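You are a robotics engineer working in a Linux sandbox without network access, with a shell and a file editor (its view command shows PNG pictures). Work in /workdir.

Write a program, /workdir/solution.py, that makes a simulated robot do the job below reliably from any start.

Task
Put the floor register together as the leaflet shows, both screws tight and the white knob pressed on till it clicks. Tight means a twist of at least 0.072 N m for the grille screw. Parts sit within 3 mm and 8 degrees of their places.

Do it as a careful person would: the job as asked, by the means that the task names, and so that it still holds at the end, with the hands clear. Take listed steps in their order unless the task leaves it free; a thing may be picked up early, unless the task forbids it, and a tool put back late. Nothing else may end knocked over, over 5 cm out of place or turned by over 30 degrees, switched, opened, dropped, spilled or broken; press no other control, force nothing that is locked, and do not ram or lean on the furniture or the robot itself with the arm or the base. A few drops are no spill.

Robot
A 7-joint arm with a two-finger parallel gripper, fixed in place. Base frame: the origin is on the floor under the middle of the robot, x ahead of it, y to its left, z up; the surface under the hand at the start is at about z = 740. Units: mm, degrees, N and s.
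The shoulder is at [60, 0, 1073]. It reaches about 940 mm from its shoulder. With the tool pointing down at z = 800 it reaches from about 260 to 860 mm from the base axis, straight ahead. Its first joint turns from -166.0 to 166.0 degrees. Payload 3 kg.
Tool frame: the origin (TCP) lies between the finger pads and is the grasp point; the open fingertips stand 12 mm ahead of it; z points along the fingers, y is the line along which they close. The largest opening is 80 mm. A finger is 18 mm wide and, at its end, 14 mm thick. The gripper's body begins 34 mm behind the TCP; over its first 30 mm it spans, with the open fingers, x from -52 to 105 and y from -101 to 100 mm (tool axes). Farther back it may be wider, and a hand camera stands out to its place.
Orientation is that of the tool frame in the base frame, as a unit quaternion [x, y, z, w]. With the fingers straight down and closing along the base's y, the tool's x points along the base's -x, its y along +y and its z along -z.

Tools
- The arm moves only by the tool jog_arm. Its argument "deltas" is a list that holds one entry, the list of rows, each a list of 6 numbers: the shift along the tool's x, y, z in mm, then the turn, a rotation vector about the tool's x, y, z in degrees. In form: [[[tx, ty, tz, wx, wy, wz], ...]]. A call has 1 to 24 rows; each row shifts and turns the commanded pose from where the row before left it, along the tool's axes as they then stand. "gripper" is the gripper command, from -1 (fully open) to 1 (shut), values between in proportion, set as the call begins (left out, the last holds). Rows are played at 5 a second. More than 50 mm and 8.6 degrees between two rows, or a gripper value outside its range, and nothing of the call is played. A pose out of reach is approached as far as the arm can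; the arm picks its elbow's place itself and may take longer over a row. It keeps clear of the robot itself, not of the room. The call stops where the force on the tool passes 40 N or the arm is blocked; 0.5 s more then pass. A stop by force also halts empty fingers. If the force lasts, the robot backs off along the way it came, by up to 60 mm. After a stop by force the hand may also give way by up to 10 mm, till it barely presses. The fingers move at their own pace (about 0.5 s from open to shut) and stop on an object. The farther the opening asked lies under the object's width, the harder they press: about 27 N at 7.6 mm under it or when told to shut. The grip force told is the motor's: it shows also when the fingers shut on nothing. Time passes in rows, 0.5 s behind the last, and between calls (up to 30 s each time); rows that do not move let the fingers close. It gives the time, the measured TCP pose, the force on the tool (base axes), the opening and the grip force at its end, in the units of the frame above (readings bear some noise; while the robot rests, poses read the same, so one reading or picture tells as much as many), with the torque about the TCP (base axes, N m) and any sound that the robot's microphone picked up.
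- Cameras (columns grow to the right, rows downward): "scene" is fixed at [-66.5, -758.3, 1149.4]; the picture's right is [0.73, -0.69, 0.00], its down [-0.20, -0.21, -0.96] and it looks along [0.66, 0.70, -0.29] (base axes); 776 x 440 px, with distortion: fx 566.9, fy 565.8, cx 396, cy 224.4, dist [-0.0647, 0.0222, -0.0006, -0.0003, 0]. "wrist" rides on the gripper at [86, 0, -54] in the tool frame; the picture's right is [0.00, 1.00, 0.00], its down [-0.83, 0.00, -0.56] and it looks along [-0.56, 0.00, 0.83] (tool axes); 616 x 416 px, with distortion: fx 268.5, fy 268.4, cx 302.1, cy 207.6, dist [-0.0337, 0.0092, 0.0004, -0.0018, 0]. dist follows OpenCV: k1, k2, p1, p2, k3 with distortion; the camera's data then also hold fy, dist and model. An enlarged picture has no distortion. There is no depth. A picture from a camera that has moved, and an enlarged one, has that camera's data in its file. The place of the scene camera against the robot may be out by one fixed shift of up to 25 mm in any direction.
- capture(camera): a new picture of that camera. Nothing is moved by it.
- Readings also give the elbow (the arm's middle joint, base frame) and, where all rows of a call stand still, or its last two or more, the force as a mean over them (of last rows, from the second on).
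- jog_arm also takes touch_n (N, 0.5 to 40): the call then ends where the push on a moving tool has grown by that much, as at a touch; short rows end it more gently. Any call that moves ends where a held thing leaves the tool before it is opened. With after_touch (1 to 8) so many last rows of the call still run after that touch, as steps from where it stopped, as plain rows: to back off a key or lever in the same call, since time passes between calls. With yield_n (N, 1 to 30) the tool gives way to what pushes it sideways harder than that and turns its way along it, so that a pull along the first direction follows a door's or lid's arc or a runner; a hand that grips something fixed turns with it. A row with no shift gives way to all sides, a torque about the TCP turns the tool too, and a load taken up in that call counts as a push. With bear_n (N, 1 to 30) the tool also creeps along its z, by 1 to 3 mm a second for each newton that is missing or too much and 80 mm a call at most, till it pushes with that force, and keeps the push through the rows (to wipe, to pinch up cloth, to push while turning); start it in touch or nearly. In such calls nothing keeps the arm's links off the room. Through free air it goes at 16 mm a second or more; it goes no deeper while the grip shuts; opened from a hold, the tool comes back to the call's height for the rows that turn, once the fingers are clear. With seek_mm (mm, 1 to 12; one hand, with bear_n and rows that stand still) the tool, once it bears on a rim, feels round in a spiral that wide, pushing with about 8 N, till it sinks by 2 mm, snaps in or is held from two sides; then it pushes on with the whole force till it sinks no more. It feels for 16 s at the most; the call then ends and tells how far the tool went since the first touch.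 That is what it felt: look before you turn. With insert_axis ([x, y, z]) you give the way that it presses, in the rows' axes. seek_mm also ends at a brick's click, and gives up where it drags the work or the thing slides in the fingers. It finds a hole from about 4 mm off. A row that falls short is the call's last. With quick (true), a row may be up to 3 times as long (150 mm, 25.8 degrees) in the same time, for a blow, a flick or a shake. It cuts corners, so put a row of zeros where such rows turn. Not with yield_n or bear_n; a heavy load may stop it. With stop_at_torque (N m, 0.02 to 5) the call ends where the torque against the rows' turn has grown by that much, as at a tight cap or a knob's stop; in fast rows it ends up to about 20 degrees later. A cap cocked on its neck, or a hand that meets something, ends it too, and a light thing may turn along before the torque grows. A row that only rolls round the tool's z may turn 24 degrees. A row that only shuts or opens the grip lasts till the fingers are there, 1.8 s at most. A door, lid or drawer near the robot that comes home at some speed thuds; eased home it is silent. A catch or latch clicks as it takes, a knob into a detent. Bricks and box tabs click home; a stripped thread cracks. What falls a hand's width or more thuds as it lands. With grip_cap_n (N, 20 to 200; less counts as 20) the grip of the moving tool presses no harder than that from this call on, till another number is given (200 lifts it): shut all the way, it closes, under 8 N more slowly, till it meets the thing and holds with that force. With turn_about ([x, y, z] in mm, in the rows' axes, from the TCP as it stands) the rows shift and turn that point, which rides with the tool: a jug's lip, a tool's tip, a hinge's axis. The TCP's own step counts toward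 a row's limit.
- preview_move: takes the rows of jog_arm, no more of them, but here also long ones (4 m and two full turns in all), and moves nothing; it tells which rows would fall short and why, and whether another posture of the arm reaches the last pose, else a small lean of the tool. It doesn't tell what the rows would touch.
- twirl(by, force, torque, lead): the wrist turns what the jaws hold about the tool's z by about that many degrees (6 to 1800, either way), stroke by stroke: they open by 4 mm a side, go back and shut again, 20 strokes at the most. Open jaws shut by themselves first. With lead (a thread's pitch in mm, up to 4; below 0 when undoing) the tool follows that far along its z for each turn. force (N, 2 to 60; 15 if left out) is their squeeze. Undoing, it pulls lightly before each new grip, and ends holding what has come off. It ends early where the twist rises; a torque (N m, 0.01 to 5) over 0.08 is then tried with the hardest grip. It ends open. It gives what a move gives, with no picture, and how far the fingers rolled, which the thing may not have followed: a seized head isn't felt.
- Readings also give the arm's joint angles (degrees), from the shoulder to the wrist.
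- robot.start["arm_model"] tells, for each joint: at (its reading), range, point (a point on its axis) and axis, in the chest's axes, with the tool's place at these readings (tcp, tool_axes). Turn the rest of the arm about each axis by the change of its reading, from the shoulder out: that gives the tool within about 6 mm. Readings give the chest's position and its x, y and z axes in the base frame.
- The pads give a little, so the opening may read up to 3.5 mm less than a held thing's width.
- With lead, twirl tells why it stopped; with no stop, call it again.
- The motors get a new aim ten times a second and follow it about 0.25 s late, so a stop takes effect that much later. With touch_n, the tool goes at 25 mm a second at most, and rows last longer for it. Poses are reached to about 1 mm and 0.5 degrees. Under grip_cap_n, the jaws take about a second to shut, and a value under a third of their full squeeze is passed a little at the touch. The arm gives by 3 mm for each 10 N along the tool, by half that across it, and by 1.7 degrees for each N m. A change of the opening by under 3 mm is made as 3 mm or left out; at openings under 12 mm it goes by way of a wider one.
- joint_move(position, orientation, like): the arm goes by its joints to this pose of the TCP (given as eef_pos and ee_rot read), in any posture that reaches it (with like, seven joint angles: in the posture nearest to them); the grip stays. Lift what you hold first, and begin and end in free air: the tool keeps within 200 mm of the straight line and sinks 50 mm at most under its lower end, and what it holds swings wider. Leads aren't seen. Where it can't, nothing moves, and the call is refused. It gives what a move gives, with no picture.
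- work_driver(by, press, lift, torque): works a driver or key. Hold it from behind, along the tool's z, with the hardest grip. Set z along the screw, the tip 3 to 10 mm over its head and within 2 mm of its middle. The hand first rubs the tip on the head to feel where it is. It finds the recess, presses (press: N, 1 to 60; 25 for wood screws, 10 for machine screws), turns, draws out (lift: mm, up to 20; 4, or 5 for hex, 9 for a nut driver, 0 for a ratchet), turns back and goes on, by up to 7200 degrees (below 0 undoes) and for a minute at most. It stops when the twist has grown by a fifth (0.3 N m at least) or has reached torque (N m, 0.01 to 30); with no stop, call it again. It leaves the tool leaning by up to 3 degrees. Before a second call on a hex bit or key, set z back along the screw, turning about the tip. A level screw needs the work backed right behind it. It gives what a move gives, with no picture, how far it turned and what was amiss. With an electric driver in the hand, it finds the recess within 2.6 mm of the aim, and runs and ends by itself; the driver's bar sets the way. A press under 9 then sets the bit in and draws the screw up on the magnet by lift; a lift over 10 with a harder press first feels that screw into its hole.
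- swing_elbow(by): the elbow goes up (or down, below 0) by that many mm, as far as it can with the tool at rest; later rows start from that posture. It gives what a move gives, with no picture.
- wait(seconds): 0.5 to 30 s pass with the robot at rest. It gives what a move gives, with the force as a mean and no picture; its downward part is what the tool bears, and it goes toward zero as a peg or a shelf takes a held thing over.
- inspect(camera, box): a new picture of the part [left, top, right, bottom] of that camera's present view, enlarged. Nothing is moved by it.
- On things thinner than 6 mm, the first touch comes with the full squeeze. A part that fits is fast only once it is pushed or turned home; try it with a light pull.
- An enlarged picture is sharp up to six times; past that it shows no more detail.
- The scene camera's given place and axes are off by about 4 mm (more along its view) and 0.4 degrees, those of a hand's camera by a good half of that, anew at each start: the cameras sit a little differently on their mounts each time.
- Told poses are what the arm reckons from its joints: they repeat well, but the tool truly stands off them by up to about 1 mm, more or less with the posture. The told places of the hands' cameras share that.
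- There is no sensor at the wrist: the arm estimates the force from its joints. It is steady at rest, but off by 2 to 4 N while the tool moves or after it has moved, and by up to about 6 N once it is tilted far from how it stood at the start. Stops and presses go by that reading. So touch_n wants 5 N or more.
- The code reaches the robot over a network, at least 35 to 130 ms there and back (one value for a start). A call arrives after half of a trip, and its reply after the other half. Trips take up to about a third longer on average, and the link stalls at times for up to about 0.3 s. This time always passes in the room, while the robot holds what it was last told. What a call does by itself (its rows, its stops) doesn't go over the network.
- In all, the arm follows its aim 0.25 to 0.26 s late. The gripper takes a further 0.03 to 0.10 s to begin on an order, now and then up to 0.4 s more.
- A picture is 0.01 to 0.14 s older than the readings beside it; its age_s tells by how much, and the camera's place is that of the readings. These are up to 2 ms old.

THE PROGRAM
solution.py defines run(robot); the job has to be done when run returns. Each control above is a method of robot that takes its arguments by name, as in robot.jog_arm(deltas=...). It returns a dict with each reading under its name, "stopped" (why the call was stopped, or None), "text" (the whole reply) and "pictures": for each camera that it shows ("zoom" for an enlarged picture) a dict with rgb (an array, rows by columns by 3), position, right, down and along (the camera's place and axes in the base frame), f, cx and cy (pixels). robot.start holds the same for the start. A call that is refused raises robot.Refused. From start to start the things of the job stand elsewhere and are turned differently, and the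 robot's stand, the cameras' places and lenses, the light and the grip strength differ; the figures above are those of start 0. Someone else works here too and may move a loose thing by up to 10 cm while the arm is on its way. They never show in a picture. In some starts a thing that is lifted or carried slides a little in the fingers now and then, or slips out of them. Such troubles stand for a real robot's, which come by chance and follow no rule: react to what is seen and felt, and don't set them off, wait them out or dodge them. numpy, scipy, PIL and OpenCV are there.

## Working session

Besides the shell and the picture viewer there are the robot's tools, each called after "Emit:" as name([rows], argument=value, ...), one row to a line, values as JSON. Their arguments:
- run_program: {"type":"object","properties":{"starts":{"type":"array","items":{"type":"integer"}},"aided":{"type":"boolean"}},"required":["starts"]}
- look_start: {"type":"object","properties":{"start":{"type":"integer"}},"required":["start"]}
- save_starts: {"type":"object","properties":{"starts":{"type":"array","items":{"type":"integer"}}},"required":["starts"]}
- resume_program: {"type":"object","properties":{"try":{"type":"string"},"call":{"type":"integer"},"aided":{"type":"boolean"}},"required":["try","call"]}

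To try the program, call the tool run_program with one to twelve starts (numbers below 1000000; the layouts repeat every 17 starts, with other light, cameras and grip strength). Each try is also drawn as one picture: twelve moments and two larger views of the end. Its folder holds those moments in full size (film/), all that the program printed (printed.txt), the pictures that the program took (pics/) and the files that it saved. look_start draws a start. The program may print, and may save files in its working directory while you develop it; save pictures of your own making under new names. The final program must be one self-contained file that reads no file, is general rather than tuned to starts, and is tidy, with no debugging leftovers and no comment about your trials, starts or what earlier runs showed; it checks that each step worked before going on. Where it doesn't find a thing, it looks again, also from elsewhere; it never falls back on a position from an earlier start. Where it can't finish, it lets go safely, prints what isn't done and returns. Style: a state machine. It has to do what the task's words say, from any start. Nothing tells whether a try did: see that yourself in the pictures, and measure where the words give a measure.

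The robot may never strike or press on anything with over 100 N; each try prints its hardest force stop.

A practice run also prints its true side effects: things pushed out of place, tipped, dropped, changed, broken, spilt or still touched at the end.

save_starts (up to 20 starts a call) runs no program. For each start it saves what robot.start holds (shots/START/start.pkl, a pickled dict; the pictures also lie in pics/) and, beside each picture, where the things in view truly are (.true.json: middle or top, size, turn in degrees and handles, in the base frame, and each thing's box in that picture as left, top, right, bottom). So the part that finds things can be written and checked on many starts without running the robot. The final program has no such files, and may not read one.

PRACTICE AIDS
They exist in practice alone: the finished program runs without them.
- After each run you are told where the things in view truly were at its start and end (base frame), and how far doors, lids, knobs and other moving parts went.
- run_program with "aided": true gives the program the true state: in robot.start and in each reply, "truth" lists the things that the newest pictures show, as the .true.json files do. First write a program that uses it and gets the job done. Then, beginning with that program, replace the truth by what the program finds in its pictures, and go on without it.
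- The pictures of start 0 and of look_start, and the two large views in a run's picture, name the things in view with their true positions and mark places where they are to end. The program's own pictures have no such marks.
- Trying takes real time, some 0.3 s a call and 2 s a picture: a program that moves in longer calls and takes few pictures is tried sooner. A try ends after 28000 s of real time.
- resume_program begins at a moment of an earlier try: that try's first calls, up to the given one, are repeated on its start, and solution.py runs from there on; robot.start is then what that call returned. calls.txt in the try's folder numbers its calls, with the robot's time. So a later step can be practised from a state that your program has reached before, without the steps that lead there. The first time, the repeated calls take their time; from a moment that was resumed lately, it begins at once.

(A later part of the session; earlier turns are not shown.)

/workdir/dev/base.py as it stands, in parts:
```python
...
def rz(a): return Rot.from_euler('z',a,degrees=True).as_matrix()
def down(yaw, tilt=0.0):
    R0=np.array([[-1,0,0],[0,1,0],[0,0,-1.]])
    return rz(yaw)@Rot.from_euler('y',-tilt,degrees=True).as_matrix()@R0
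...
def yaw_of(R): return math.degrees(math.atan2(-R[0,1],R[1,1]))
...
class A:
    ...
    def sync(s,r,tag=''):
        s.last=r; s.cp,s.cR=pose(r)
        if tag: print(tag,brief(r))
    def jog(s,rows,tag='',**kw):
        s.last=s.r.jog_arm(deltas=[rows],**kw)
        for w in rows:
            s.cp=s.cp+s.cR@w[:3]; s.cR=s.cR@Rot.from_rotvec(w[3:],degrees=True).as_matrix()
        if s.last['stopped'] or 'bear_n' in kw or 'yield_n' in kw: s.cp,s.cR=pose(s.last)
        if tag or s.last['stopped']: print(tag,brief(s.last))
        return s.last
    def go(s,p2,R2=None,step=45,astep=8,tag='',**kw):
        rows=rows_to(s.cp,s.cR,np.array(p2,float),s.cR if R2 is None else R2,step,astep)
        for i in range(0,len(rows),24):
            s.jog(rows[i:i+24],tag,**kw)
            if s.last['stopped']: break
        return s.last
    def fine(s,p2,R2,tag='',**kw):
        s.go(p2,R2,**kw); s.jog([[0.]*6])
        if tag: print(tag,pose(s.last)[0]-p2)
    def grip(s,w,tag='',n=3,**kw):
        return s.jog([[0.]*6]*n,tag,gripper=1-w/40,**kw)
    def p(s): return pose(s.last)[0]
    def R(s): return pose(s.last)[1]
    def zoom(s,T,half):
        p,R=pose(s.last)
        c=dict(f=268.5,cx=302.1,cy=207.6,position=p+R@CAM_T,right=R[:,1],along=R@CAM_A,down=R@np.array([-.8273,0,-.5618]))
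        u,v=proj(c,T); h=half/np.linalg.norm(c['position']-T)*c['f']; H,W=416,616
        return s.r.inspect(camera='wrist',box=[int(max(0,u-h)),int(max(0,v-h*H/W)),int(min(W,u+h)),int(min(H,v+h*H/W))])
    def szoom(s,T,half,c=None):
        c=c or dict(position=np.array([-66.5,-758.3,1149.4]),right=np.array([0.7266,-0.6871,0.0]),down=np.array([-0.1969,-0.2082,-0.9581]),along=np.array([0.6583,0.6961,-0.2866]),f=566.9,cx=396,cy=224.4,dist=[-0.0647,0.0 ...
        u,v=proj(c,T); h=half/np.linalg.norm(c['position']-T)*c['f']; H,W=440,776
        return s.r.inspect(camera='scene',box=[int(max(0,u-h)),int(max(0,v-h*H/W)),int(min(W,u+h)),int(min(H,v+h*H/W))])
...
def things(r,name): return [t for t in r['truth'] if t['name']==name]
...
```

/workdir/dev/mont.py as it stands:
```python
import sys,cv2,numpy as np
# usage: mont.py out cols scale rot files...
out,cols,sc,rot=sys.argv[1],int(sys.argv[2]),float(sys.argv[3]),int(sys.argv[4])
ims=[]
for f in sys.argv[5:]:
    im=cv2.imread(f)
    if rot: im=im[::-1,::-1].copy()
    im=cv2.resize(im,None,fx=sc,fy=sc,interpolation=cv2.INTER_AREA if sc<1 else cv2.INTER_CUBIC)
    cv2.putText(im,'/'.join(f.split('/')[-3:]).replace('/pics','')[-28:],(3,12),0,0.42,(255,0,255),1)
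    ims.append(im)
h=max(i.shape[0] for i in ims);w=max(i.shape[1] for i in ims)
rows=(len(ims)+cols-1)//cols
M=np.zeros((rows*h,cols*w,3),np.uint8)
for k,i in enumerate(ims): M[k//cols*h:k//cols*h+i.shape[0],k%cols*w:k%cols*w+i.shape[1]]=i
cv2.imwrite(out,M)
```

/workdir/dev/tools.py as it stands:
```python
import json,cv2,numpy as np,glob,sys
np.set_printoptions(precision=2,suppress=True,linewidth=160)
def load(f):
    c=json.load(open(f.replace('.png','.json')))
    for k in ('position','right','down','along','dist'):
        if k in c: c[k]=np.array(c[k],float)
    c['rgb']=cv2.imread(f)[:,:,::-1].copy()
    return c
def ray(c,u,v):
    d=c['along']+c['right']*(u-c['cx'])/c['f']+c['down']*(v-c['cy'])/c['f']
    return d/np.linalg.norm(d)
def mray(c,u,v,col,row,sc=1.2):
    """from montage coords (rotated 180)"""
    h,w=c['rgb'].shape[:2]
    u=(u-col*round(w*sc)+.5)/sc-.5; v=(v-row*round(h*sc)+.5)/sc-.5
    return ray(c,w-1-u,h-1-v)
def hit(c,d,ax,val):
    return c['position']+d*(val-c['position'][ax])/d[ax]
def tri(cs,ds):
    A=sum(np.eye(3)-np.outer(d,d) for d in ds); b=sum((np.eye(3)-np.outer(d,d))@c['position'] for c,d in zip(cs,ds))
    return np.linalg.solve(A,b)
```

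Emit:
resume_program(try="011_start0", call=256, aided=true)

```text
start 0: the program ran to its end; ended at 551 s after 13 calls; force stops 1, the hardest at 40 N; side effects: none; picture: runs/012_start0/film.png
truly, at the start (base frame, mm): louver middle [441.0, 244.0, 750.0], turned -100.0 degrees; louver middle [470.0, 352.0, 750.0], turned -12.0 degrees; louver middle [382.0, 431.0, 750.0], turned 5.0 degrees; louver middle [496.0, 496.0, 750.0], turned -97.0 degrees; louver middle [652.0, 516.0, 750.0], turned -4.0 degrees; louver middle [687.0, 314.0, 750.0], turned 178.0 degrees; louver middle [592.0, 370.0, 750.0], turned 55.0 degrees; tie bar middle [724.0, -330.0, 772.0], turned -78.0 degrees; floor grille middle [430.0, 14.0, 745.0], turned -82.0 degrees; grille screw middle [697.0, -75.0, 744.0], turned -172.0 degrees; grille screw middle [485.0, -121.0, 754.0], turned 120.0 degrees; slide knob middle [588.0, -339.0, 749.0], turned 116.0 degrees; register frame middle [595.0, 50.0, 768.0], turned -90.0 degrees; screw block middle [540.0, -240.0, 749.0], turned -90.0 degrees; cross screwdriver middle [403.0, -293.0, 755.0], turned -83.0 degrees; leaflet middle [867.0, 34.0, 873.0], turned -89.0 degrees
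truly, at the end (base frame, mm): louver middle [595.0, 134.0, 762.0], turned -90.0 degrees; louver middle [595.0, 92.0, 762.0], turned -90.0 degrees; louver middle [595.0, 50.0, 762.0], turned -90.0 degrees; louver middle [595.0, 7.0, 762.0], turned -90.0 degrees; louver middle [595.0, -34.0, 762.0], turned -90.0 degrees; tie bar middle [596.0, 49.0, 786.0], turned -90.0 degrees; floor grille middle [595.0, 50.0, 795.0], turned -90.0 degrees; grille screw middle [594.0, 213.0, 795.0], turned -130.0 degrees; grille screw middle [435.0, 334.0, 743.0], turned 88.0 degrees; slide knob middle [588.0, -339.0, 749.0], turned 116.0 degrees; register frame middle [595.0, 50.0, 768.0], turned -90.0 degrees; leaflet middle [867.0, 34.0, 873.0], turned -89.0 degrees
time_s: 439.4
eef_pos: [595.1, 212.7, 817.0]
ee_rot: [0.011, 1.0, 0.0, -0.004]
ft_force: [0.5, 1.4, 0.0]
mean force: [0.39, 1.47, 0.05]
torque: [-0.28, 0.03, -0.21]
grip_width: 14.8
finger_force: 0.0
joint angles: [20.7, 28.3, 0.9, 120.9, -0.6, 31.3, 23.3]
elbow: [267.9, 80.0, 1312.0]
chest position: [0.1, 0.0, 1073.0]
chest axes: [[1.0, 0.0, 0.0], [0.0, 1.0, 0.0], [0.0, 0.0, 1.0]]
fingers rolled: 720.0
strokes: 6
touch time_s: 442.0 | eef_pos: [595.2, 212.6, 813.2] | ft_force: [0.7, 1.3, 1.0] | torque: [-0.08, 0.12, -0.18] | grip_width: 14.8 | finger_force: 0.0 | stopped in row 7: the force on the tool changed by as much as was asked; the commanded pose now lies on the row's line, as far along as the tool got
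0.03 the force on the tool passed its limit at 40 N (the readings are from after the stop); the commanded pose is now the measured one [594.4, 212.4, 813.3] [-0.45, 0.11, -0.11] time_s: 463.8
eef_pos: [594.4, 212.4, 813.3]
ee_rot: [0.736, 0.677, -0.001, -0.001]
ft_force: [-0.9, 1.6, 1.3]
torque: [-0.45, 0.11, -0.11]
grip_width: 8.1
finger_force: 18.0
joint angles: [39.1, 29.9, -16.7, 120.8, 16.1, 31.6, 105.5]
elbow: [250.0, 123.9, 1308.1]
chest position: [0.0, 0.0, 1073.0]
chest axes: [[1.0, 0.0, 0.0001], [0.0, 1.0, 0.0], [-0.0001, 0.0, 1.0]]
stops so far: 1, the hardest at 40 N
stopped: the force on the tool passed its limit at 40 N (the readings are from after the stop); the commanded pose is now the measured one
fingers rolled: 87.0
strokes: 4
    [([594.0, 213.0, 796.0], 109.0)]
0.05 None [594.2, 211.5, 813.9] [-0.21, 0.25, -0.03] ['stops so far: 1, the hardest at 40 N', 'fingers rolled: 180.0', 'strokes: 3']
    [([594.0, 213.0, 796.0], -72.0)]
0.072 None [594.6, 212.6, 813.5] [-0.19, 0.15, -0.21] ['stops so far: 1, the hardest at 40 N', 'fingers rolled: 180.0', 'strokes: 3']
    [([595.0, 213.0, 795.0], 107.0)]
0.1 None [594.8, 211.8, 813.5] [-0.29, 0.03, -0.19] ['stops so far: 1, the hardest at 40 N', 'fingers rolled: 180.0', 'strokes: 3']
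    [([595.0, 213.0, 795.0], -74.0)]
0.15 None [594.3, 212.1, 815.1] [-0.3, 0.03, -0.07] ['stops so far: 1, the hardest at 40 N', 'fingers rolled: 180.0', 'strokes: 3']
    [([594.0, 213.0, 795.0], -130.0)]
```

```bash
cd /workdir; cat dev/base.py > solution.py; cat >> solution.py <<'E'
def run(robot):
    a=A(robot)
    print(robot.start['text'].split('\n')[-4:])
    hole=np.array([595.4,212.8,801.])
    def st(t):
        r=a.last
        print(t,'yaw %.1f'%yaw_of(a.R()),r['eef_pos'],r['torque'][2],r['ft_force'],r['grip_width'],r['finger_force'],[(t['centre'][2],t['yaw']) for t in things(robot.inspect(camera='wrist',box=[270,280,330,320]),'grille screw') if t['tilt']<30],r['stopped'])
    a.go(hole+[0,0,16],down(30)); a.go(hole+[0,0,8],step=1,touch_n=5); a.go(a.cp+[0,0,.8])
    for i in range(6): a.jog([[0,0,0,0,0,1.5]]*2); print('free',a.last['torque'][2])
    a.grip(0); st('grip')
    for i in range(12): a.jog([[0,0,0,0,0,1.5]]*2); st('turn')
    a.grip(16); st('open')
    for i in range(4): a.jog([[0,0,0,0,0,1.5]]*2); print('free',a.last['torque'][2])
    a.grip(0); st('grip')
    for i in range(3): a.jog([[0,0,0,0,0,5]]*6,stop_at_torque=.08); st('sat')
    a.grip(16); st('open')
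    for i in range(3): a.jog([[0,0,0,0,0,-5]]*6); a.jog([[0,0,0,0,0,5]]*6,stop_at_torque=.08); st('free sat')
E
```

```text
(no output)
```

Emit:
resume_program(try="011_start0", call=258, aided=true)

```text
start 0: the program ran to its end; ended at 548 s after 60 calls; force stops 0; side effects: none; picture: runs/013_start0/film.png
truly, at the start (base frame, mm): louver middle [441.0, 244.0, 750.0], turned -100.0 degrees; louver middle [470.0, 352.0, 750.0], turned -12.0 degrees; louver middle [382.0, 431.0, 750.0], turned 5.0 degrees; louver middle [496.0, 496.0, 750.0], turned -97.0 degrees; louver middle [652.0, 516.0, 750.0], turned -4.0 degrees; louver middle [687.0, 314.0, 750.0], turned 178.0 degrees; louver middle [592.0, 370.0, 750.0], turned 55.0 degrees; tie bar middle [724.0, -330.0, 772.0], turned -78.0 degrees; floor grille middle [430.0, 14.0, 745.0], turned -82.0 degrees; grille screw middle [697.0, -75.0, 744.0], turned -172.0 degrees; grille screw middle [485.0, -121.0, 754.0], turned 120.0 degrees; slide knob middle [588.0, -339.0, 749.0], turned 116.0 degrees; register frame middle [595.0, 50.0, 768.0], turned -90.0 degrees; screw block middle [540.0, -240.0, 749.0], turned -90.0 degrees; cross screwdriver middle [403.0, -293.0, 755.0], turned -83.0 degrees; leaflet middle [867.0, 34.0, 873.0], turned -89.0 degrees
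truly, at the end (base frame, mm): louver middle [596.0, 134.0, 762.0], turned -90.0 degrees; louver middle [596.0, 92.0, 762.0], turned -90.0 degrees; louver middle [596.0, 50.0, 762.0], turned -90.0 degrees; louver middle [596.0, 8.0, 762.0], turned -90.0 degrees; louver middle [596.0, -34.0, 762.0], turned -90.0 degrees; louver middle [596.0, -76.0, 762.0], turned -90.0 degrees; tie bar middle [596.0, 50.0, 786.0], turned -90.0 degrees; floor grille middle [596.0, 50.0, 795.0], turned -90.0 degrees; grille screw middle [596.0, 213.0, 795.0], turned -132.0 degrees; grille screw middle [435.0, 334.0, 743.0], turned 88.0 degrees; slide knob middle [588.0, -339.0, 749.0], turned 116.0 degrees; register frame middle [595.0, 50.0, 768.0], turned -90.0 degrees; leaflet middle [867.0, 34.0, 873.0], turned -89.0 degrees
-17.7 [595.9, 212.3, 814.1] -0.07 [1.2, 1.0, -0.9] 7.3 27.0 [(795.0, -130.0)] None
turn yaw -20.6 [595.9, 212.2, 814.1] -0.09 [1.8, 1.0, -0.4] 7.3 27.3 [(795.0, -131.0)] None
turn yaw -23.7 [595.9, 212.2, 814.1] -0.13 [1.6, 0.0, -0.7] 7.5 26.8 [(795.0, -131.0)] None
open yaw -24.0 [595.9, 212.2, 814.2] -0.2 [1.2, 0.7, -1.1] 16.4 0.0 [(795.0, -131.0)] None
free -0.16
free -0.07
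free -0.01
free 0.01
grip yaw -36.0 [595.6, 212.3, 814.1] 0.02 [0.2, 1.1, -0.6] 7.5 27.1 [(795.0, -132.0)] None
sat yaw -66.1 [595.6, 212.1, 814.2] -0.23 [2.0, 0.6, -0.5] 7.3 27.3 [(795.0, -132.0)] None
 time_s: 535.2 | eef_pos: [595.5, 212.3, 814.2] | ft_force: [3.6, 3.1, -1.6] | torque: [-0.29, 0.4, -0.09] | grip_width: 7.5 | finger_force: 26.7 | stopped in row 2: the torque grew by the amount asked; the commanded pose is now the measured one
sat yaw -68.2 [595.5, 212.3, 814.2] -0.09 [3.6, 3.1, -1.6] 7.5 26.7 [(795.0, -132.0)] stopped in row 2: the torque grew by the amount asked; the commanded pose is now the measured one
 time_s: 536.2 | eef_pos: [595.5, 212.4, 814.2] | ft_force: [1.3, 1.7, 0.5] | torque: [-0.23, -0.12, -0.13] | grip_width: 7.5 | finger_force: 27.0 | stopped in row 2: the torque grew by the amount asked; the commanded pose is now the measured one
sat yaw -68.9 [595.5, 212.4, 814.2] -0.13 [1.3, 1.7, 0.5] 7.5 27.0 [(795.0, -132.0)] stopped in row 2: the torque grew by the amount asked; the commanded pose is now the measured one
open yaw -69.3 [595.5, 212.3, 814.2] -0.19 [2.1, 0.7, 1.1] 15.6 0.2 [(795.0, -132.0)] None
free sat yaw -69.2 [595.7, 212.4, 814.4] -0.22 [0.8, -0.1, 0.5] 15.6 0.0 [(795.0, -132.0)] None
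 time_s: 544.6 | eef_pos: [595.8, 212.5, 814.2] | ft_force: [1.2, 1.7, 1.3] | torque: [-0.39, 0.01, -0.14] | grip_width: 15.6 | finger_force: 0.2 | stopped in row 2: the torque grew by the amount asked; the commanded pose is now the measured one
free sat yaw -41.7 [595.8, 212.5, 814.2] -0.14 [1.2, 1.7, 1.3] 15.6 0.2 [(795.0, -132.0)] stopped in row 2: the torque grew by the amount asked; the commanded pose is now the measured one
 time_s: 548.1 | eef_pos: [596.0, 212.6, 814.5] | ft_force: [0.2, 1.8, -0.1] | torque: [-0.37, 0.01, -0.07] | grip_width: 15.6 | finger_force: 0.0 | stopped in row 6: the torque grew by the amount asked; the commanded pose is now the measured one
free sat yaw -31.0 [596.0, 212.6, 814.5] -0.07 [0.2, 1.8, -0.1] 15.6 0.0 [(795.0, -132.0)] stopped in row 6: the torque grew by the amount asked; the commanded pose is now the measured one
```

```bash
cd /workdir; cut -c1-200 runs/013_start0/printed.txt | head -24
```

```text
['chest position: [0.1, 0.0, 1073.0]', 'chest axes: [[1.0, 0.0, 0.0], [0.0, 1.0, 0.0], [0.0, 0.0, 1.0]]', 'fingers rolled: 734.0', 'strokes: 7']
 time_s: 504.3 | eef_pos: [595.8, 212.4, 813.3] | ft_force: [0.8, 2.0, 0.7] | torque: [-0.31, 0.28, -0.15] | grip_width: 14.8 | finger_force: 0.0 | stopped in row 7: the force on the tool changed by a
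free -0.28
free -0.17
free -0.03
free 0.05
free 0.02
free 0.1
grip yaw 11.9 [595.8, 212.5, 814.0] 0.12 [0.1, 0.7, 0.7] 7.5 27.1 [(795.0, -126.0)] None
turn yaw 9.3 [595.8, 212.4, 814.0] 0.09 [1.2, 1.9, 0.4] 7.5 26.6 [(795.0, -128.0)] None
turn yaw 6.0 [595.8, 212.4, 814.1] 0.11 [1.8, 2.1, -0.1] 7.5 27.4 [(795.0, -129.0)] None
turn yaw 3.2 [595.8, 212.4, 814.1] 0.06 [1.6, 1.1, 0.4] 7.5 27.3 [(795.0, -129.0)] None
turn yaw 0.1 [595.8, 212.4, 814.1] -0.01 [0.9, 1.7, -0.4] 7.5 26.6 [(795.0, -129.0)] None
turn yaw -3.0 [595.8, 212.3, 814.2] -0.12 [1.8, -0.5, -0.4] 7.3 26.5 [(795.0, -129.0)] None
turn yaw -5.8 [595.8, 212.3, 814.2] -0.02 [1.3, -0.4, -1.0] 7.8 27.2 [(795.0, -129.0)] None
turn yaw -8.8 [595.8, 212.3, 814.2] -0.02 [1.9, 0.8, -0.9] 7.5 27.0 [(795.0, -129.0)] None
turn yaw -11.8 [595.9, 212.3, 814.2] 0.04 [1.9, 0.5, -0.5] 7.5 26.8 [(795.0, -129.0)] None
turn yaw -14.7 [595.8, 212.3, 814.1] -0.06 [1.7, -0.3, 0.0] 7.3 26.9 [(795.0, -129.0)] None
turn yaw -17.7 [595.9, 212.3, 814.1] -0.07 [1.2, 1.0, -0.9] 7.3 27.0 [(795.0, -130.0)] None
turn yaw -20.6 [595.9, 212.2, 814.1] -0.09 [1.8, 1.0, -0.4] 7.3 27.3 [(795.0, -131.0)] None
turn yaw -23.7 [595.9, 212.2, 814.1] -0.13 [1.6, 0.0, -0.7] 7.5 26.8 [(795.0, -131.0)] None
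open yaw -24.0 [595.9, 212.2, 814.2] -0.2 [1.2, 0.7, -1.1] 16.4 0.0 [(795.0, -131.0)] None
free -0.16
free -0.07
```

```bash
cd /workdir; tail -14 runs/012_start0/calls.txt | tr '\n' ';'; cat dev/base.py > solution.py; cat >> solution.py <<'E'
def run(robot):
    a=A(robot)
    hole=np.array([595.0,212.8,801.])
    def st(t):
        r=a.last
        print(t,'yaw %.1f'%yaw_of(a.R()),r['eef_pos'],r['ft_force'],r['grip_width'],r['finger_force'],[(t['centre'][2],t['yaw']) for t in things(robot.inspect(camera='wrist',box=[270,280,330,320]),'grille screw') if t['tilt']<30],r['stopped'],r.get('fingers rolled'),r.get('strokes'),r['time_s'])
    st('begin')
    for f in (2,4,6,9,12,16,20,27,40,60):
        a.go(hole+[0,0,12.9],down(0))
        a.sync(robot.twirl(by=70,force=f)); st('F=%d'%f)
    a.go(hole+[0,0,12.9],down(0)); a.grip(0); st('grip')
    for i in range(9):
        a.jog([[1,0,0,0,0,0],[0.]*6,[0.]*6]); print('slide',a.last['eef_pos'],a.last.get('mean force'),a.last['grip_width'])
        if a.last['stopped']: break
    a.grip(16); st('open')
E
```

```text
256 439.4 s twirl;257 440.1 s jog_arm;258 442.0 s jog_arm;259 442.8 s jog_arm;260 463.8 s twirl;261 463.9 s inspect;262 485.5 s twirl;263 485.6 s inspect;264 507.4 s twirl;265 507.5 s inspect;266 528.6 s twirl;267 528.7 s inspect;268 551.0 s twirl;269 551.1 s inspect;
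```

Emit:
resume_program(try="012_start0", call=267, aided=true)

```text
start 0: the program ran to its end; ended at 640 s after 45 calls; force stops 1, the hardest at 40 N; side effects: none; picture: runs/014_start0/film.png
truly, at the start (base frame, mm): louver middle [441.0, 244.0, 750.0], turned -100.0 degrees; louver middle [470.0, 352.0, 750.0], turned -12.0 degrees; louver middle [382.0, 431.0, 750.0], turned 5.0 degrees; louver middle [496.0, 496.0, 750.0], turned -97.0 degrees; louver middle [652.0, 516.0, 750.0], turned -4.0 degrees; louver middle [687.0, 314.0, 750.0], turned 178.0 degrees; louver middle [592.0, 370.0, 750.0], turned 55.0 degrees; tie bar middle [724.0, -330.0, 772.0], turned -78.0 degrees; floor grille middle [430.0, 14.0, 745.0], turned -82.0 degrees; grille screw middle [697.0, -75.0, 744.0], turned -172.0 degrees; grille screw middle [485.0, -121.0, 754.0], turned 120.0 degrees; slide knob middle [588.0, -339.0, 749.0], turned 116.0 degrees; register frame middle [595.0, 50.0, 768.0], turned -90.0 degrees; screw block middle [540.0, -240.0, 749.0], turned -90.0 degrees; cross screwdriver middle [403.0, -293.0, 755.0], turned -83.0 degrees; leaflet middle [867.0, 34.0, 873.0], turned -89.0 degrees
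truly, at the end (base frame, mm): louver middle [595.0, 176.0, 762.0], turned -90.0 degrees; louver middle [595.0, 134.0, 762.0], turned -90.0 degrees; louver middle [595.0, 92.0, 762.0], turned -90.0 degrees; louver middle [595.0, 50.0, 762.0], turned -90.0 degrees; louver middle [595.0, 8.0, 762.0], turned -90.0 degrees; tie bar middle [596.0, 50.0, 786.0], turned -90.0 degrees; floor grille middle [595.0, 50.0, 795.0], turned -90.0 degrees; grille screw middle [594.0, 213.0, 795.0], turned -132.0 degrees; grille screw middle [435.0, 334.0, 743.0], turned 88.0 degrees; slide knob middle [588.0, -339.0, 749.0], turned 116.0 degrees; register frame middle [595.0, 50.0, 768.0], turned -90.0 degrees; leaflet middle [867.0, 34.0, 873.0], turned -89.0 degrees
begin yaw -95.4 [594.6, 211.7, 813.5] [0.8, 1.5, -0.2] 14.8 0.0 [(795.0, -74.0)] None None None 528.7
F=2 yaw -69.7 [595.0, 212.2, 813.6] [1.5, 1.8, 0.5] 15.1 0.1 [(795.0, -126.0)] None 70.0 2 538.9
F=4 yaw -70.2 [594.7, 212.5, 813.5] [0.6, 1.4, -0.7] 15.1 0.1 [(795.0, -127.0)] None 70.0 2 548.3
F=6 yaw -69.9 [594.5, 213.3, 814.4] [1.5, 2.3, -0.3] 14.8 0.0 [(795.0, -128.0)] None 70.0 2 557.7
F=9 yaw -70.0 [595.0, 211.7, 813.3] [0.7, 0.7, -0.5] 15.1 0.1 [(795.0, -128.0)] None 70.0 2 567.5
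F=12 yaw -69.8 [594.7, 212.3, 814.4] [0.4, 1.4, 0.6] 14.8 0.1 [(795.0, -128.0)] None 70.0 2 576.9
F=16 yaw -70.0 [594.8, 211.7, 813.3] [0.9, 1.4, -0.3] 15.1 0.0 [(795.0, -128.0)] None 70.0 2 586.3
F=20 yaw -70.0 [595.0, 211.5, 814.4] [1.1, 2.2, 0.6] 14.8 0.1 [(795.0, -128.0)] None 70.0 2 595.7
F=27 yaw -70.0 [594.9, 212.6, 814.4] [1.8, 0.5, -0.7] 14.6 0.0 [(795.0, -132.0)] None 70.0 2 604.8
F=40 yaw -70.0 [594.8, 212.4, 813.3] [1.9, 2.7, -0.4] 14.8 0.1 [(795.0, -132.0)] None 70.0 2 614.1
F=60 yaw -70.0 [594.8, 211.9, 814.3] [3.1, 1.2, 0.1] 15.6 0.1 [(795.0, -132.0)] None 70.0 2 623.2
grip yaw -0.2 [594.7, 212.7, 814.4] [1.3, 0.5, 1.2] 7.5 27.4 [(795.0, -132.0)] None None None 627.0
slide [594.7, 212.6, 814.4] [3.2, -0.27, 0.93] 7.3
slide [594.3, 212.6, 814.4] [6.21, 0.15, 0.8] 7.3
slide [594.3, 212.6, 814.4] [7.67, 0.28, 0.8] 7.3
slide [594.3, 212.9, 814.2] [12.47, 0.92, 0.54] 7.3
slide [594.2, 212.9, 814.2] [12.23, 0.95, 0.52] 7.3
slide [594.1, 212.9, 814.2] [16.46, 1.47, 0.39] 7.3
slide [593.5, 212.8, 814.5] [18.22, 1.64, 0.34] 7.3
slide [593.4, 212.8, 814.6] [17.73, 1.62, 0.34] 7.3
slide [593.2, 212.9, 814.6] [18.68, 1.42, 0.42] 7.3
open yaw -0.3 [593.2, 212.8, 814.6] [1.4, 1.7, 0.5] 16.4 0.1 [(795.0, -132.0)] None None None 640.0
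```

```bash
cd /workdir; cut -c1-200 $(ls -d runs/0*|tail -1)/printed.txt | head -8
```

```text
begin yaw -95.4 [594.6, 211.7, 813.5] [0.8, 1.5, -0.2] 14.8 0.0 [(795.0, -74.0)] None None None 528.7
F=2 yaw -69.7 [595.0, 212.2, 813.6] [1.5, 1.8, 0.5] 15.1 0.1 [(795.0, -126.0)] None 70.0 2 538.9
F=4 yaw -70.2 [594.7, 212.5, 813.5] [0.6, 1.4, -0.7] 15.1 0.1 [(795.0, -127.0)] None 70.0 2 548.3
F=6 yaw -69.9 [594.5, 213.3, 814.4] [1.5, 2.3, -0.3] 14.8 0.0 [(795.0, -128.0)] None 70.0 2 557.7
F=9 yaw -70.0 [595.0, 211.7, 813.3] [0.7, 0.7, -0.5] 15.1 0.1 [(795.0, -128.0)] None 70.0 2 567.5
F=12 yaw -69.8 [594.7, 212.3, 814.4] [0.4, 1.4, 0.6] 14.8 0.1 [(795.0, -128.0)] None 70.0 2 576.9
F=16 yaw -70.0 [594.8, 211.7, 813.3] [0.9, 1.4, -0.3] 15.1 0.0 [(795.0, -128.0)] None 70.0 2 586.3
F=20 yaw -70.0 [595.0, 211.5, 814.4] [1.1, 2.2, 0.6] 14.8 0.1 [(795.0, -128.0)] None 70.0 2 595.7
```

```bash
cd /workdir; tail -1 runs/014_start0/calls.txt; cat dev/base.py > solution.py; cat >> solution.py <<'E'
def run(robot):
    a=A(robot)
    hole=np.array([594.5,212.8,801.])
    for k,(w,dz) in enumerate(((16,12.7),(16,12.7),(0,12.7),(16,12.7),(0,12.7),(16,12.7),(0,12.7),(16,12.7))):
        a.grip(16); a.go(hole+[0,0,dz],down(40)); a.go(hole+[0,0,dz],down(30)); a.grip(w)
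        T=[]
        for i in range(12):
            a.jog([[0,0,0,0,0,2]]*2+[[0.]*6]); T.append(a.last['torque'][2])
        print(w,np.array(T),'mean %.3f'%np.mean(T[2:]),a.p(),a.last['grip_width'])
    a.grip(16); a.go(hole+[0,0,12.7],down(0)); a.jog([[0.]*6]*3); print(a.last['mean force']); a.grip(0)
    for i in range(9):
        a.jog([[-1.5,0,0,0,0,0],[0.]*6,[0.]*6]); print('slide',a.last['eef_pos'],a.last.get('mean force'),a.last['grip_width'])
        if a.last['stopped']: break
    a.grip(16); print(a.last['mean force'])
    print([(t['centre'],t['yaw']) for t in things(robot.inspect(camera='wrist',box=[270,280,330,320]),'grille screw') if t['tilt']<30])
E
```

```text
312 640.1 s inspect
```

Emit:
resume_program(try="014_start0", call=312, aided=true)

```text
start 0: the program ran to its end; ended at 818 s after 143 calls; force stops 0; side effects: none; picture: runs/015_start0/film.png
truly, at the start (base frame, mm): louver middle [441.0, 244.0, 750.0], turned -100.0 degrees; louver middle [470.0, 352.0, 750.0], turned -12.0 degrees; louver middle [382.0, 431.0, 750.0], turned 5.0 degrees; louver middle [496.0, 496.0, 750.0], turned -97.0 degrees; louver middle [652.0, 516.0, 750.0], turned -4.0 degrees; louver middle [687.0, 314.0, 750.0], turned 178.0 degrees; louver middle [592.0, 370.0, 750.0], turned 55.0 degrees; tie bar middle [724.0, -330.0, 772.0], turned -78.0 degrees; floor grille middle [430.0, 14.0, 745.0], turned -82.0 degrees; grille screw middle [697.0, -75.0, 744.0], turned -172.0 degrees; grille screw middle [485.0, -121.0, 754.0], turned 120.0 degrees; slide knob middle [588.0, -339.0, 749.0], turned 116.0 degrees; register frame middle [595.0, 50.0, 768.0], turned -90.0 degrees; screw block middle [540.0, -240.0, 749.0], turned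 -90.0 degrees; cross screwdriver middle [403.0, -293.0, 755.0], turned -83.0 degrees; leaflet middle [867.0, 34.0, 873.0], turned -89.0 degrees
truly, at the end (base frame, mm): louver middle [596.0, 177.0, 762.0], turned -90.0 degrees; louver middle [596.0, 135.0, 762.0], turned -90.0 degrees; louver middle [596.0, 93.0, 762.0], turned -90.0 degrees; louver middle [596.0, 51.0, 762.0], turned -90.0 degrees; louver middle [596.0, 9.0, 762.0], turned -90.0 degrees; tie bar middle [596.0, 51.0, 786.0], turned -90.0 degrees; floor grille middle [596.0, 51.0, 795.0], turned -90.0 degrees; grille screw middle [596.0, 214.0, 795.0], turned -144.0 degrees; grille screw middle [435.0, 334.0, 743.0], turned 88.0 degrees; slide knob middle [588.0, -339.0, 749.0], turned 116.0 degrees; register frame middle [595.0, 51.0, 768.0], turned -90.0 degrees; leaflet middle [867.0, 34.0, 873.0], turned -89.0 degrees
16 [-0.07 -0.07 -0.16 -0.19 -0.15 -0.15 -0.14 -0.22 -0.19 -0.13 -0.02 -0.05] mean -0.140 [587.1 213.2 813.4] 16.4
16 [-0.23 -0.09 -0.02 -0.1  -0.05  0.1  -0.01  0.01 -0.11 -0.02 -0.19  0.02] mean -0.037 [586.6 213.6 813.4] 16.4
0 [-0.25 -0.19 -0.06 -0.09 -0.13 -0.04 -0.01 -0.05 -0.09  0.    0.    0.02] mean -0.045 [587.9 214.8 813.2] 7.8
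16 [-0.06 -0.08 -0.06  0.02 -0.15 -0.18 -0.13 -0.17 -0.13 -0.06 -0.07  0.06] mean -0.087 [587.  213.4 813.4] 15.6
0 [-0.1  -0.08 -0.02 -0.03 -0.17 -0.11 -0.02 -0.13 -0.17 -0.18 -0.08  0.01] mean -0.090 [587.8 215.2 813.3] 7.8
16 [-0.04 -0.07  0.06 -0.05 -0.04 -0.18 -0.09 -0.06 -0.16 -0.11 -0.18 -0.17] mean -0.098 [587.2 213.2 813.5] 15.9
0 [-0.16 -0.13 -0.01 -0.13  0.   -0.04  0.05  0.05  0.17  0.08 -0.06 -0.02] mean 0.009 [587.8 215.2 813.3] 7.8
16 [-0.05 -0.13 -0.02 -0.13  0.   -0.01  0.04  0.03 -0.05 -0.1  -0.16 -0.01] mean -0.041 [587.5 212.8 813.3] 15.9
[-0.49, 0.2, 4.26]
slide [587.2, 213.0, 813.3] [-4.45, -0.67, 5.54] 7.8
slide [587.8, 213.1, 813.4] [-7.46, -0.74, 6.71] 7.8
slide [588.4, 213.3, 813.5] [-10.07, -0.78, 7.92] 7.8
slide [588.5, 213.3, 813.5] [-15.72, -1.66, 9.88] 7.8
slide [588.6, 213.3, 813.5] [-19.9, -2.3, 11.15] 7.8
slide [590.1, 213.3, 813.4] [-20.82, -2.63, 10.8] 7.8
slide [592.1, 213.3, 813.2] [-19.88, -2.65, 10.42] 7.8
slide [592.3, 213.3, 813.2] [-20.37, -2.7, 10.9] 7.8
slide [594.2, 213.2, 813.4] [-19.22, -2.12, 10.14] 7.8
[-0.42, 0.76, 0.67]
[([596.0, 214.0, 795.0], -144.0)]
```

```bash
cd /workdir; cat dev/base.py > solution.py; cat >> solution.py <<'E'
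def run(robot):
    a=A(robot)
    def st(t):
        r=robot.capture(camera='wrist'); D=things(r,'cross screwdriver')
        for d in D:
            print(t,a.p(),'centre',a.R().T@(d['centre']-a.p()),'handle',[a.R().T@(h-a.p()) for h in d.get('handles',[])],d['yaw'],d['tilt'],a.last['ft_force'],a.last['grip_width'])
    a.go(a.cp+[0,0,120])
    g=np.array([393.5,-215.6,756.5]); R=down(97,-40)
    a.go([420,-200,900],down(97),gripper=1-56/40)
    a.go(g+[0,0,60],R); st('over'); a.fine(g,R,step=15,tag='at'); a.grip(0,'grip'); st('grip')
    a.go(g+[0,0,60],step=15); st('lift'); a.szoom(a.p(),220)
    a.go([420,-100,980],step=25); a.go([420,0,980],down(0,50),astep=5); st('upright')
    a.go([420,0,935]); a.go([420,0,905],step=2,touch_n=6,tag='touch'); a.go(a.cp+[0,0,-2.5],tag='press'); a.szoom(a.p()-[0,0,60],260)
    for t in (40,25,10,0):
        a.go(a.cp,down(0,t),astep=3); st('pivot %d'%t)
    a.szoom(a.p()-[0,0,60],260)
    a.go(a.cp+[0,0,100]); st('up'); a.zoom(a.p()+[0,0,-140],60)
E
```

```text
(no output)
```

Emit:
resume_program(try="014_start0", call=299, aided=true)

```text
start 0: the program ran to its end; ended at 662 s after 31 calls; force stops 0; side effects: fr driver is still touched; picture: runs/016_start0/film.png
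truly, at the start (base frame, mm): louver middle [441.0, 244.0, 750.0], turned -100.0 degrees; louver middle [470.0, 352.0, 750.0], turned -12.0 degrees; louver middle [382.0, 431.0, 750.0], turned 5.0 degrees; louver middle [496.0, 496.0, 750.0], turned -97.0 degrees; louver middle [652.0, 516.0, 750.0], turned -4.0 degrees; louver middle [687.0, 314.0, 750.0], turned 178.0 degrees; louver middle [592.0, 370.0, 750.0], turned 55.0 degrees; tie bar middle [724.0, -330.0, 772.0], turned -78.0 degrees; floor grille middle [430.0, 14.0, 745.0], turned -82.0 degrees; grille screw middle [697.0, -75.0, 744.0], turned -172.0 degrees; grille screw middle [485.0, -121.0, 754.0], turned 120.0 degrees; slide knob middle [588.0, -339.0, 749.0], turned 116.0 degrees; register frame middle [595.0, 50.0, 768.0], turned -90.0 degrees; screw block middle [540.0, -240.0, 749.0], turned -90.0 degrees; cross screwdriver middle [403.0, -293.0, 755.0], turned -83.0 degrees; leaflet middle [867.0, 34.0, 873.0], turned -89.0 degrees
truly, at the end (base frame, mm): louver middle [595.0, 176.0, 762.0], turned -90.0 degrees; louver middle [595.0, 134.0, 762.0], turned -90.0 degrees; louver middle [595.0, 92.0, 762.0], turned -90.0 degrees; louver middle [595.0, 50.0, 762.0], turned -90.0 degrees; louver middle [596.0, -76.0, 762.0], turned -90.0 degrees; tie bar middle [596.0, 50.0, 786.0], turned -90.0 degrees; floor grille middle [596.0, 50.0, 795.0], turned -90.0 degrees; grille screw middle [595.0, 213.0, 795.0], turned -132.0 degrees; grille screw middle [435.0, 334.0, 743.0], turned 88.0 degrees; slide knob middle [588.0, -339.0, 749.0], turned 116.0 degrees; cross screwdriver middle [386.0, -1.0, 949.0], turned -177.0 degrees; register frame middle [595.0, 50.0, 768.0], turned -90.0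 degrees; screw block middle [540.0, -240.0, 749.0], turned -90.0 degrees
over [ 394.8 -215.2  815.1] centre [21.11  1.31 96.36] handle [array([-22.06,   1.5 ,  60.  ])] -83.0 0 [2.0, 1.1, -0.9] 55.4
at [ 1.2  0.3 -1.1]
grip time_s: 635.6 | eef_pos: [394.7, -215.2, 755.5] | ft_force: [0.0, 0.8, -0.7] | mean force: [-0.01, 0.8, -0.61] | torque: [-0.14, 0.46, -0.11] | grip_width: 33.0 | finger_force: 27.2 | stops so far: 1, the hardest at 40 N
grip [ 394.7 -215.2  755.5] centre [59.67  1.25 50.59] handle [array([16.49,  0.38, 14.45])] -84.0 0 [0.0, 0.8, -0.7] 33.0
lift [ 393.9 -215.4  815.2] centre [60.62  1.44 50.67] handle [array([16.55,  0.52, 14.03])] -84.0 0 [0.9, -0.5, -1.1] 33.0
upright [420.7  -0.1 979.8] centre [60.55  1.96 50.44] handle [array([16.43,  1.06, 14.33])] 101.0 90 [-0.6, 3.4, -0.8] 33.0
touch time_s: 652.3 | eef_pos: [421.5, 0.5, 920.4] | ft_force: [-0.3, 4.5, 1.1] | torque: [-0.51, 0.02, -0.36] | grip_width: 33.0 | finger_force: 27.0 | stops so far: 1, the hardest at 40 N | stopped in row 10: the force on the tool changed by as much as was asked; the commanded pose now lies on the row's line, as far along as the tool got
press time_s: 653.1 | eef_pos: [421.3, 0.7, 920.4] | ft_force: [-1.4, 4.9, 7.6] | torque: [-0.49, 0.1, -0.42] | grip_width: 33.0 | finger_force: 27.0 | stops so far: 1, the hardest at 40 N
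pivot 40 [422.2   1.  920.2] centre [50.83  0.05 59.44] handle [array([14.55,  0.73, 16.79])] 75.0 90 [1.9, 5.3, 6.5] 33.0
pivot 25 [422.   -0.  919.9] centre [41.71 -0.36 66.41] handle [array([11.72, -0.1 , 17.56])] -173.0 85 [2.6, 3.4, 3.3] 33.0
pivot 10 [420.6  -0.1 918.1] centre [35.24 -1.02 68.99] handle [array([11.01,  0.06, 18.46])] -175.0 75 [0.6, 2.3, -1.2] 33.0
pivot 0 [421.4  -0.2 918.1] centre [35.4  -1.22 69.1 ] handle [array([10.4 ,  0.09, 18.1 ])] -177.0 65 [1.6, 1.6, -0.6] 33.0
up [ 420.8    0.1 1018.4] centre [34.93 -2.38 69.33] handle [array([10.84, -0.18, 18.38])] -177.0 65 [2.0, 2.1, -0.9] 33.0
```

```bash
cd /workdir; sed -n 295,301p runs/014_start0/calls.txt | tr '\n' ';'; D=$(ls -d runs/0*|tail -1); cut -c1-200 $D/printed.txt | head -6; Z=($(ls $D/pics/*zoom.png));W=($(ls $D/pics/*wrist.png)); python3 dev/mont.py /tmp/m1.png 3 0.65 0 ${Z[@]} ${W[2]} ${W[-1]}
```

```text
295 614.2 s inspect;296 616.6 s jog_arm;297 623.2 s twirl;298 623.3 s inspect;299 625.7 s jog_arm;300 627.0 s jog_arm;301 627.1 s inspect;over [ 394.8 -215.2  815.1] centre [21.11  1.31 96.36] handle [array([-22.06,   1.5 ,  60.  ])] -83.0 0 [2.0, 1.1, -0.9] 55.4
at [ 1.2  0.3 -1.1]
grip time_s: 635.6 | eef_pos: [394.7, -215.2, 755.5] | ft_force: [0.0, 0.8, -0.7] | mean force: [-0.01, 0.8, -0.61] | torque: [-0.14, 0.46, -0.11] | grip_width: 33.0 | finger_force: 27.2 | stops so fa
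grip [ 394.7 -215.2  755.5] centre [59.67  1.25 50.59] handle [array([16.49,  0.38, 14.45])] -84.0 0 [0.0, 0.8, -0.7] 33.0
lift [ 393.9 -215.4  815.2] centre [60.62  1.44 50.67] handle [array([16.55,  0.52, 14.03])] -84.0 0 [0.9, -0.5, -1.1] 33.0
upright [420.7  -0.1 979.8] centre [60.55  1.96 50.44] handle [array([16.43,  1.06, 14.33])] 101.0 90 [-0.6, 3.4, -0.8] 33.0
```

View /tmp/m1.png

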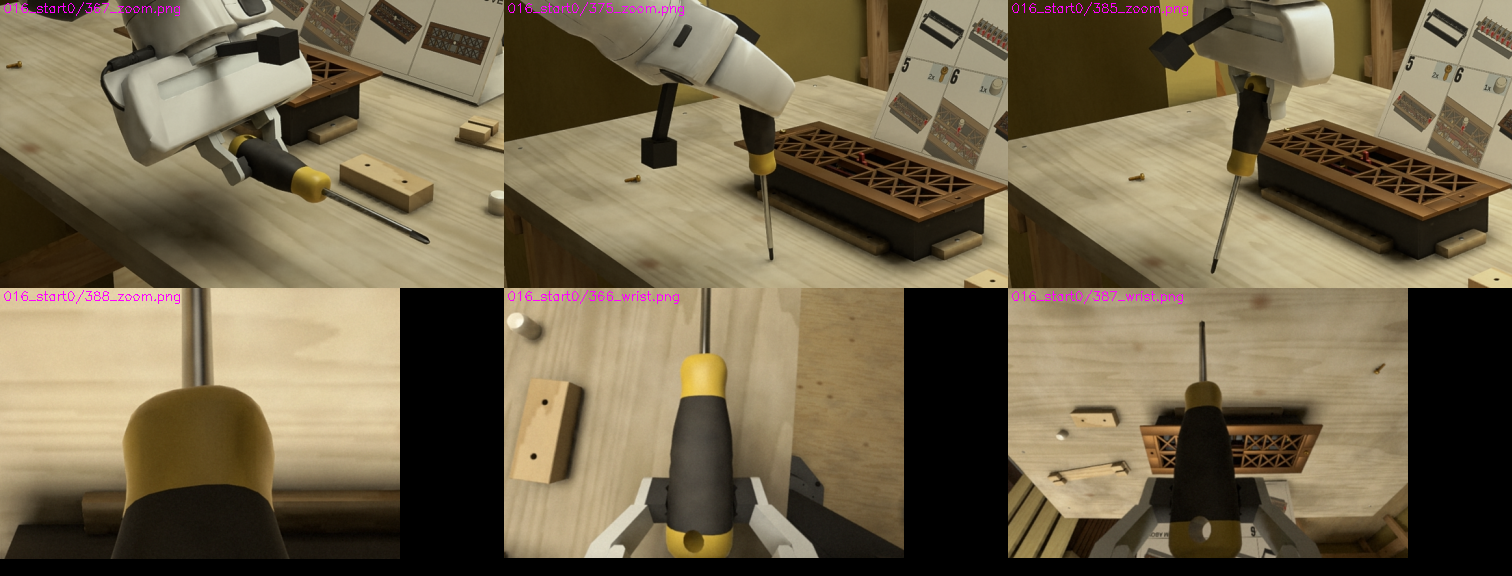

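```bash
cd /workdir; tail -1 runs/016_start0/calls.txt; python3 - <<'E'
import sys; sys.path.insert(0,'dev')
from tools import *
c=load('runs/016_start0/pics/387_wrist.png')
print(c['position'])
cv2.imwrite('/tmp/a.png',cv2.resize(c['rgb'][35:75,280:320,::-1],None,fx=8,fy=8,interpolation=cv2.INTER_CUBIC))
g=c['rgb'].astype(float).mean(2); print(g[44:56,295:304].round())
E
cat dev/base.py > solution.py; cat >> solution.py <<'E'
def align(ax,yaw):
    """tool orientation that puts ax (tool frame) straight down"""
    R=down(yaw); v=R@ax; k=np.cross(v,[0,0,-1.]); s=np.linalg.norm(k)
    return Rot.from_rotvec(k/s*math.atan2(s,-v[2])).as_matrix()@R
def run(robot):
    a=A(robot)
    ax=np.array([.427,-.030,.903]); ax/=np.linalg.norm(ax); tip=np.array([78.5,-4.8,161.4])
    head=np.array([594.8,212.8,805.]); R=align(ax,0)
    a.go(head+[0,0,40]-R@tip,R); a.fine(head+[0,0,4]-R@tip,R,step=10,tag='hover')
    a.zoom(head+[0,0,4],25); a.szoom(head+[0,0,4],35)
    a.go(head+[0,0,-8]-R@tip,step=1,touch_n=6,tag='touch'); print('tip',a.p()+a.R()@tip)
    a.zoom(head+[0,0,4],25); a.szoom(head+[0,0,4],35)
E
```

```text
330 662.1 s inspect
[ 335.1   -1.  1072.7]
[[138. 139. 139. 136. 138. 141. 136. 135. 141.]
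 [138. 138. 139. 138. 138. 139. 133. 137. 142.]
 [137. 139. 141. 140. 140. 141. 140. 143. 140.]
 [138. 138. 139. 141. 141. 141. 140. 141. 141.]
 [139. 142. 140. 139. 142. 141. 143. 144. 142.]
 [140. 140. 132. 125. 139. 146. 146. 145. 144.]
 [137. 136. 110.  90. 118. 134. 140. 143. 146.]
 [127. 120.  84.  51.  61.  79. 104. 126. 138.]
 [ 99.  77.  56.  35.  23.  27.  49.  90. 132.]
 [ 63.  45.  45.  31.  26.  20.  19.  66. 127.]
 [ 47.  47.  49.  32.  27.  24.  20.  62. 126.]
 [ 47.  53.  51.  33.  30.  28.  23.  65. 127.]]
```

Emit:
resume_program(try="016_start0", call=330, aided=true)

```text
start 0: the program ran to its end; ended at 669 s after 8 calls; force stops 0; side effects: fr driver is still touched; picture: runs/017_start0/film.png
truly, at the start (base frame, mm): louver middle [441.0, 244.0, 750.0], turned -100.0 degrees; louver middle [470.0, 352.0, 750.0], turned -12.0 degrees; louver middle [382.0, 431.0, 750.0], turned 5.0 degrees; louver middle [496.0, 496.0, 750.0], turned -97.0 degrees; louver middle [652.0, 516.0, 750.0], turned -4.0 degrees; louver middle [687.0, 314.0, 750.0], turned 178.0 degrees; louver middle [592.0, 370.0, 750.0], turned 55.0 degrees; tie bar middle [724.0, -330.0, 772.0], turned -78.0 degrees; floor grille middle [430.0, 14.0, 745.0], turned -82.0 degrees; grille screw middle [697.0, -75.0, 744.0], turned -172.0 degrees; grille screw middle [485.0, -121.0, 754.0], turned 120.0 degrees; slide knob middle [588.0, -339.0, 749.0], turned 116.0 degrees; register frame middle [595.0, 50.0, 768.0], turned -90.0 degrees; screw block middle [540.0, -240.0, 749.0], turned -90.0 degrees; cross screwdriver middle [403.0, -293.0, 755.0], turned -83.0 degrees; leaflet middle [867.0, 34.0, 873.0], turned -89.0 degrees
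truly, at the end (base frame, mm): louver middle [595.0, 176.0, 762.0], turned -90.0 degrees; louver middle [595.0, 134.0, 762.0], turned -90.0 degrees; louver middle [595.0, 92.0, 762.0], turned -90.0 degrees; louver middle [595.0, 50.0, 762.0], turned -90.0 degrees; louver middle [595.0, 8.0, 762.0], turned -90.0 degrees; louver middle [595.0, -34.0, 762.0], turned -90.0 degrees; louver middle [596.0, -76.0, 762.0], turned -90.0 degrees; tie bar middle [596.0, 50.0, 786.0], turned -90.0 degrees; floor grille middle [596.0, 50.0, 795.0], turned -90.0 degrees; grille screw middle [595.0, 213.0, 795.0], turned -132.0 degrees; grille screw middle [435.0, 334.0, 743.0], turned 88.0 degrees; slide knob middle [588.0, -339.0, 749.0], turned 116.0 degrees; cross screwdriver middle [594.0, 213.0, 903.0], turned 137.0 degrees; register frame middle [595.0, 50.0, 768.0], turned -90.0 degrees; leaflet middle [867.0, 34.0, 873.0], turned -89.0 degrees
hover [ 0.03 -0.02 -1.43]
touch time_s: 669.2 | eef_pos: [596.7, 212.4, 980.5] | ft_force: [1.1, 2.8, -0.6] | torque: [-0.47, -0.13, -0.08] | grip_width: 33.0 | finger_force: 26.4 | stops so far: 1, the hardest at 40 N | stopped in row 10: the force on the tool changed by as much as was asked; the commanded pose now lies on the row's line, as far along as the tool got
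tip [594.35 212.84 800.97]
```

```bash
cd /workdir; D=$(ls -d runs/0*|tail -1); Z=($(ls $D/pics/*zoom.png|tail -4)); python3 dev/mont.py /tmp/m1.png 2 0.65 0 ${Z[@]}
```

```text
(no output)
```

View /tmp/m1.png

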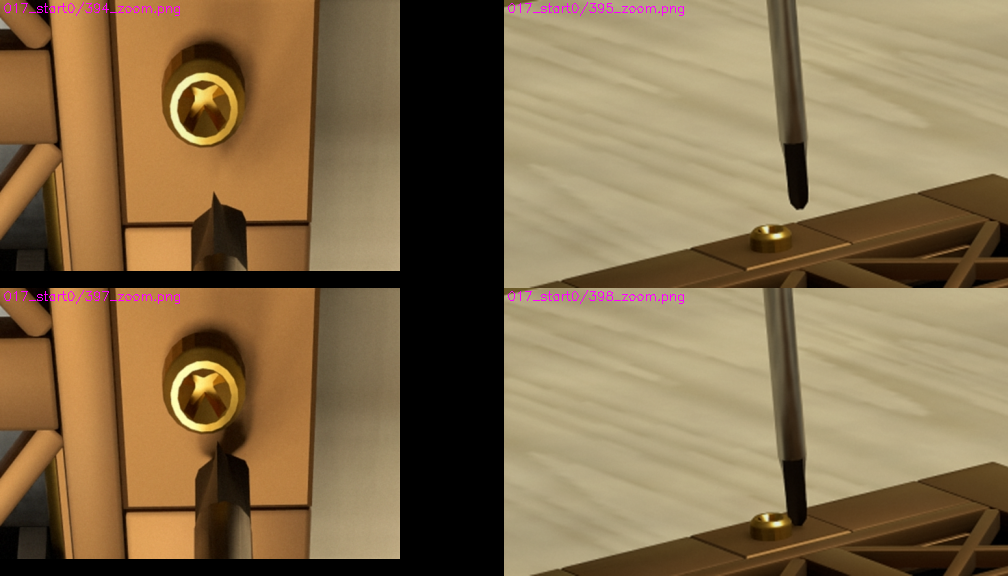

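```bash
cd /workdir; python3 - <<'E'
import sys; sys.path.insert(0,'dev')
from tools import *
c=load('runs/017_start0/pics/397_zoom.png')
t=hit(c,ray(c,221/.65,(449-288)/.65),2,801); h=hit(c,ray(c,205/.65,(397-288)/.65),2,805); print(t,h,h-t)
open('/tmp/off','w').write(str([float(v) for v in (h-t).round(2)]))
E
cat dev/base.py > solution.py; cat >> solution.py <<E
def run(robot):
    a=A(robot); off=np.array($(cat /tmp/off)); p0=a.p(); R0=a.R()
    tip=np.array([594.35,212.84,800.97])-p0-[off[0],off[1],0]; tip=R0.T@tip
E
cat >> solution.py <<'E'
    head=np.array([594.35,212.84,805.])
    a.go(p0+[0,0,8]); a.fine(head+[0,0,3]-R0@tip,R0,tag='hover'); a.zoom(head,20)
    a.go(head+[0,0,-8]-R0@tip,step=1,touch_n=6,tag='touch'); a.go(a.cp+[0,0,-3.5]); a.zoom(head,20)
    T=a.cp+a.cR@tip
    for i in range(1,27):
        R=rz(-5*i)@R0; a.go(T-R@tip,R,astep=2.6); r=a.last
        S=[t['yaw'] for t in things(a.zoom(head,20),'grille screw') if t['tilt']<30]
        tz=(np.array(r['torque'])-np.cross(a.R()@tip/1000,r['ft_force']))[2]
        print(-5*i,(a.p()+a.R()@tip),r['ft_force'],'%.2f'%tz,S,r.get('heard'))
        if r['stopped']: break
E
```

```text
[600.98 213.87 801.  ] [593.19 212.06 805.  ] [-7.79 -1.8   4.  ]
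```

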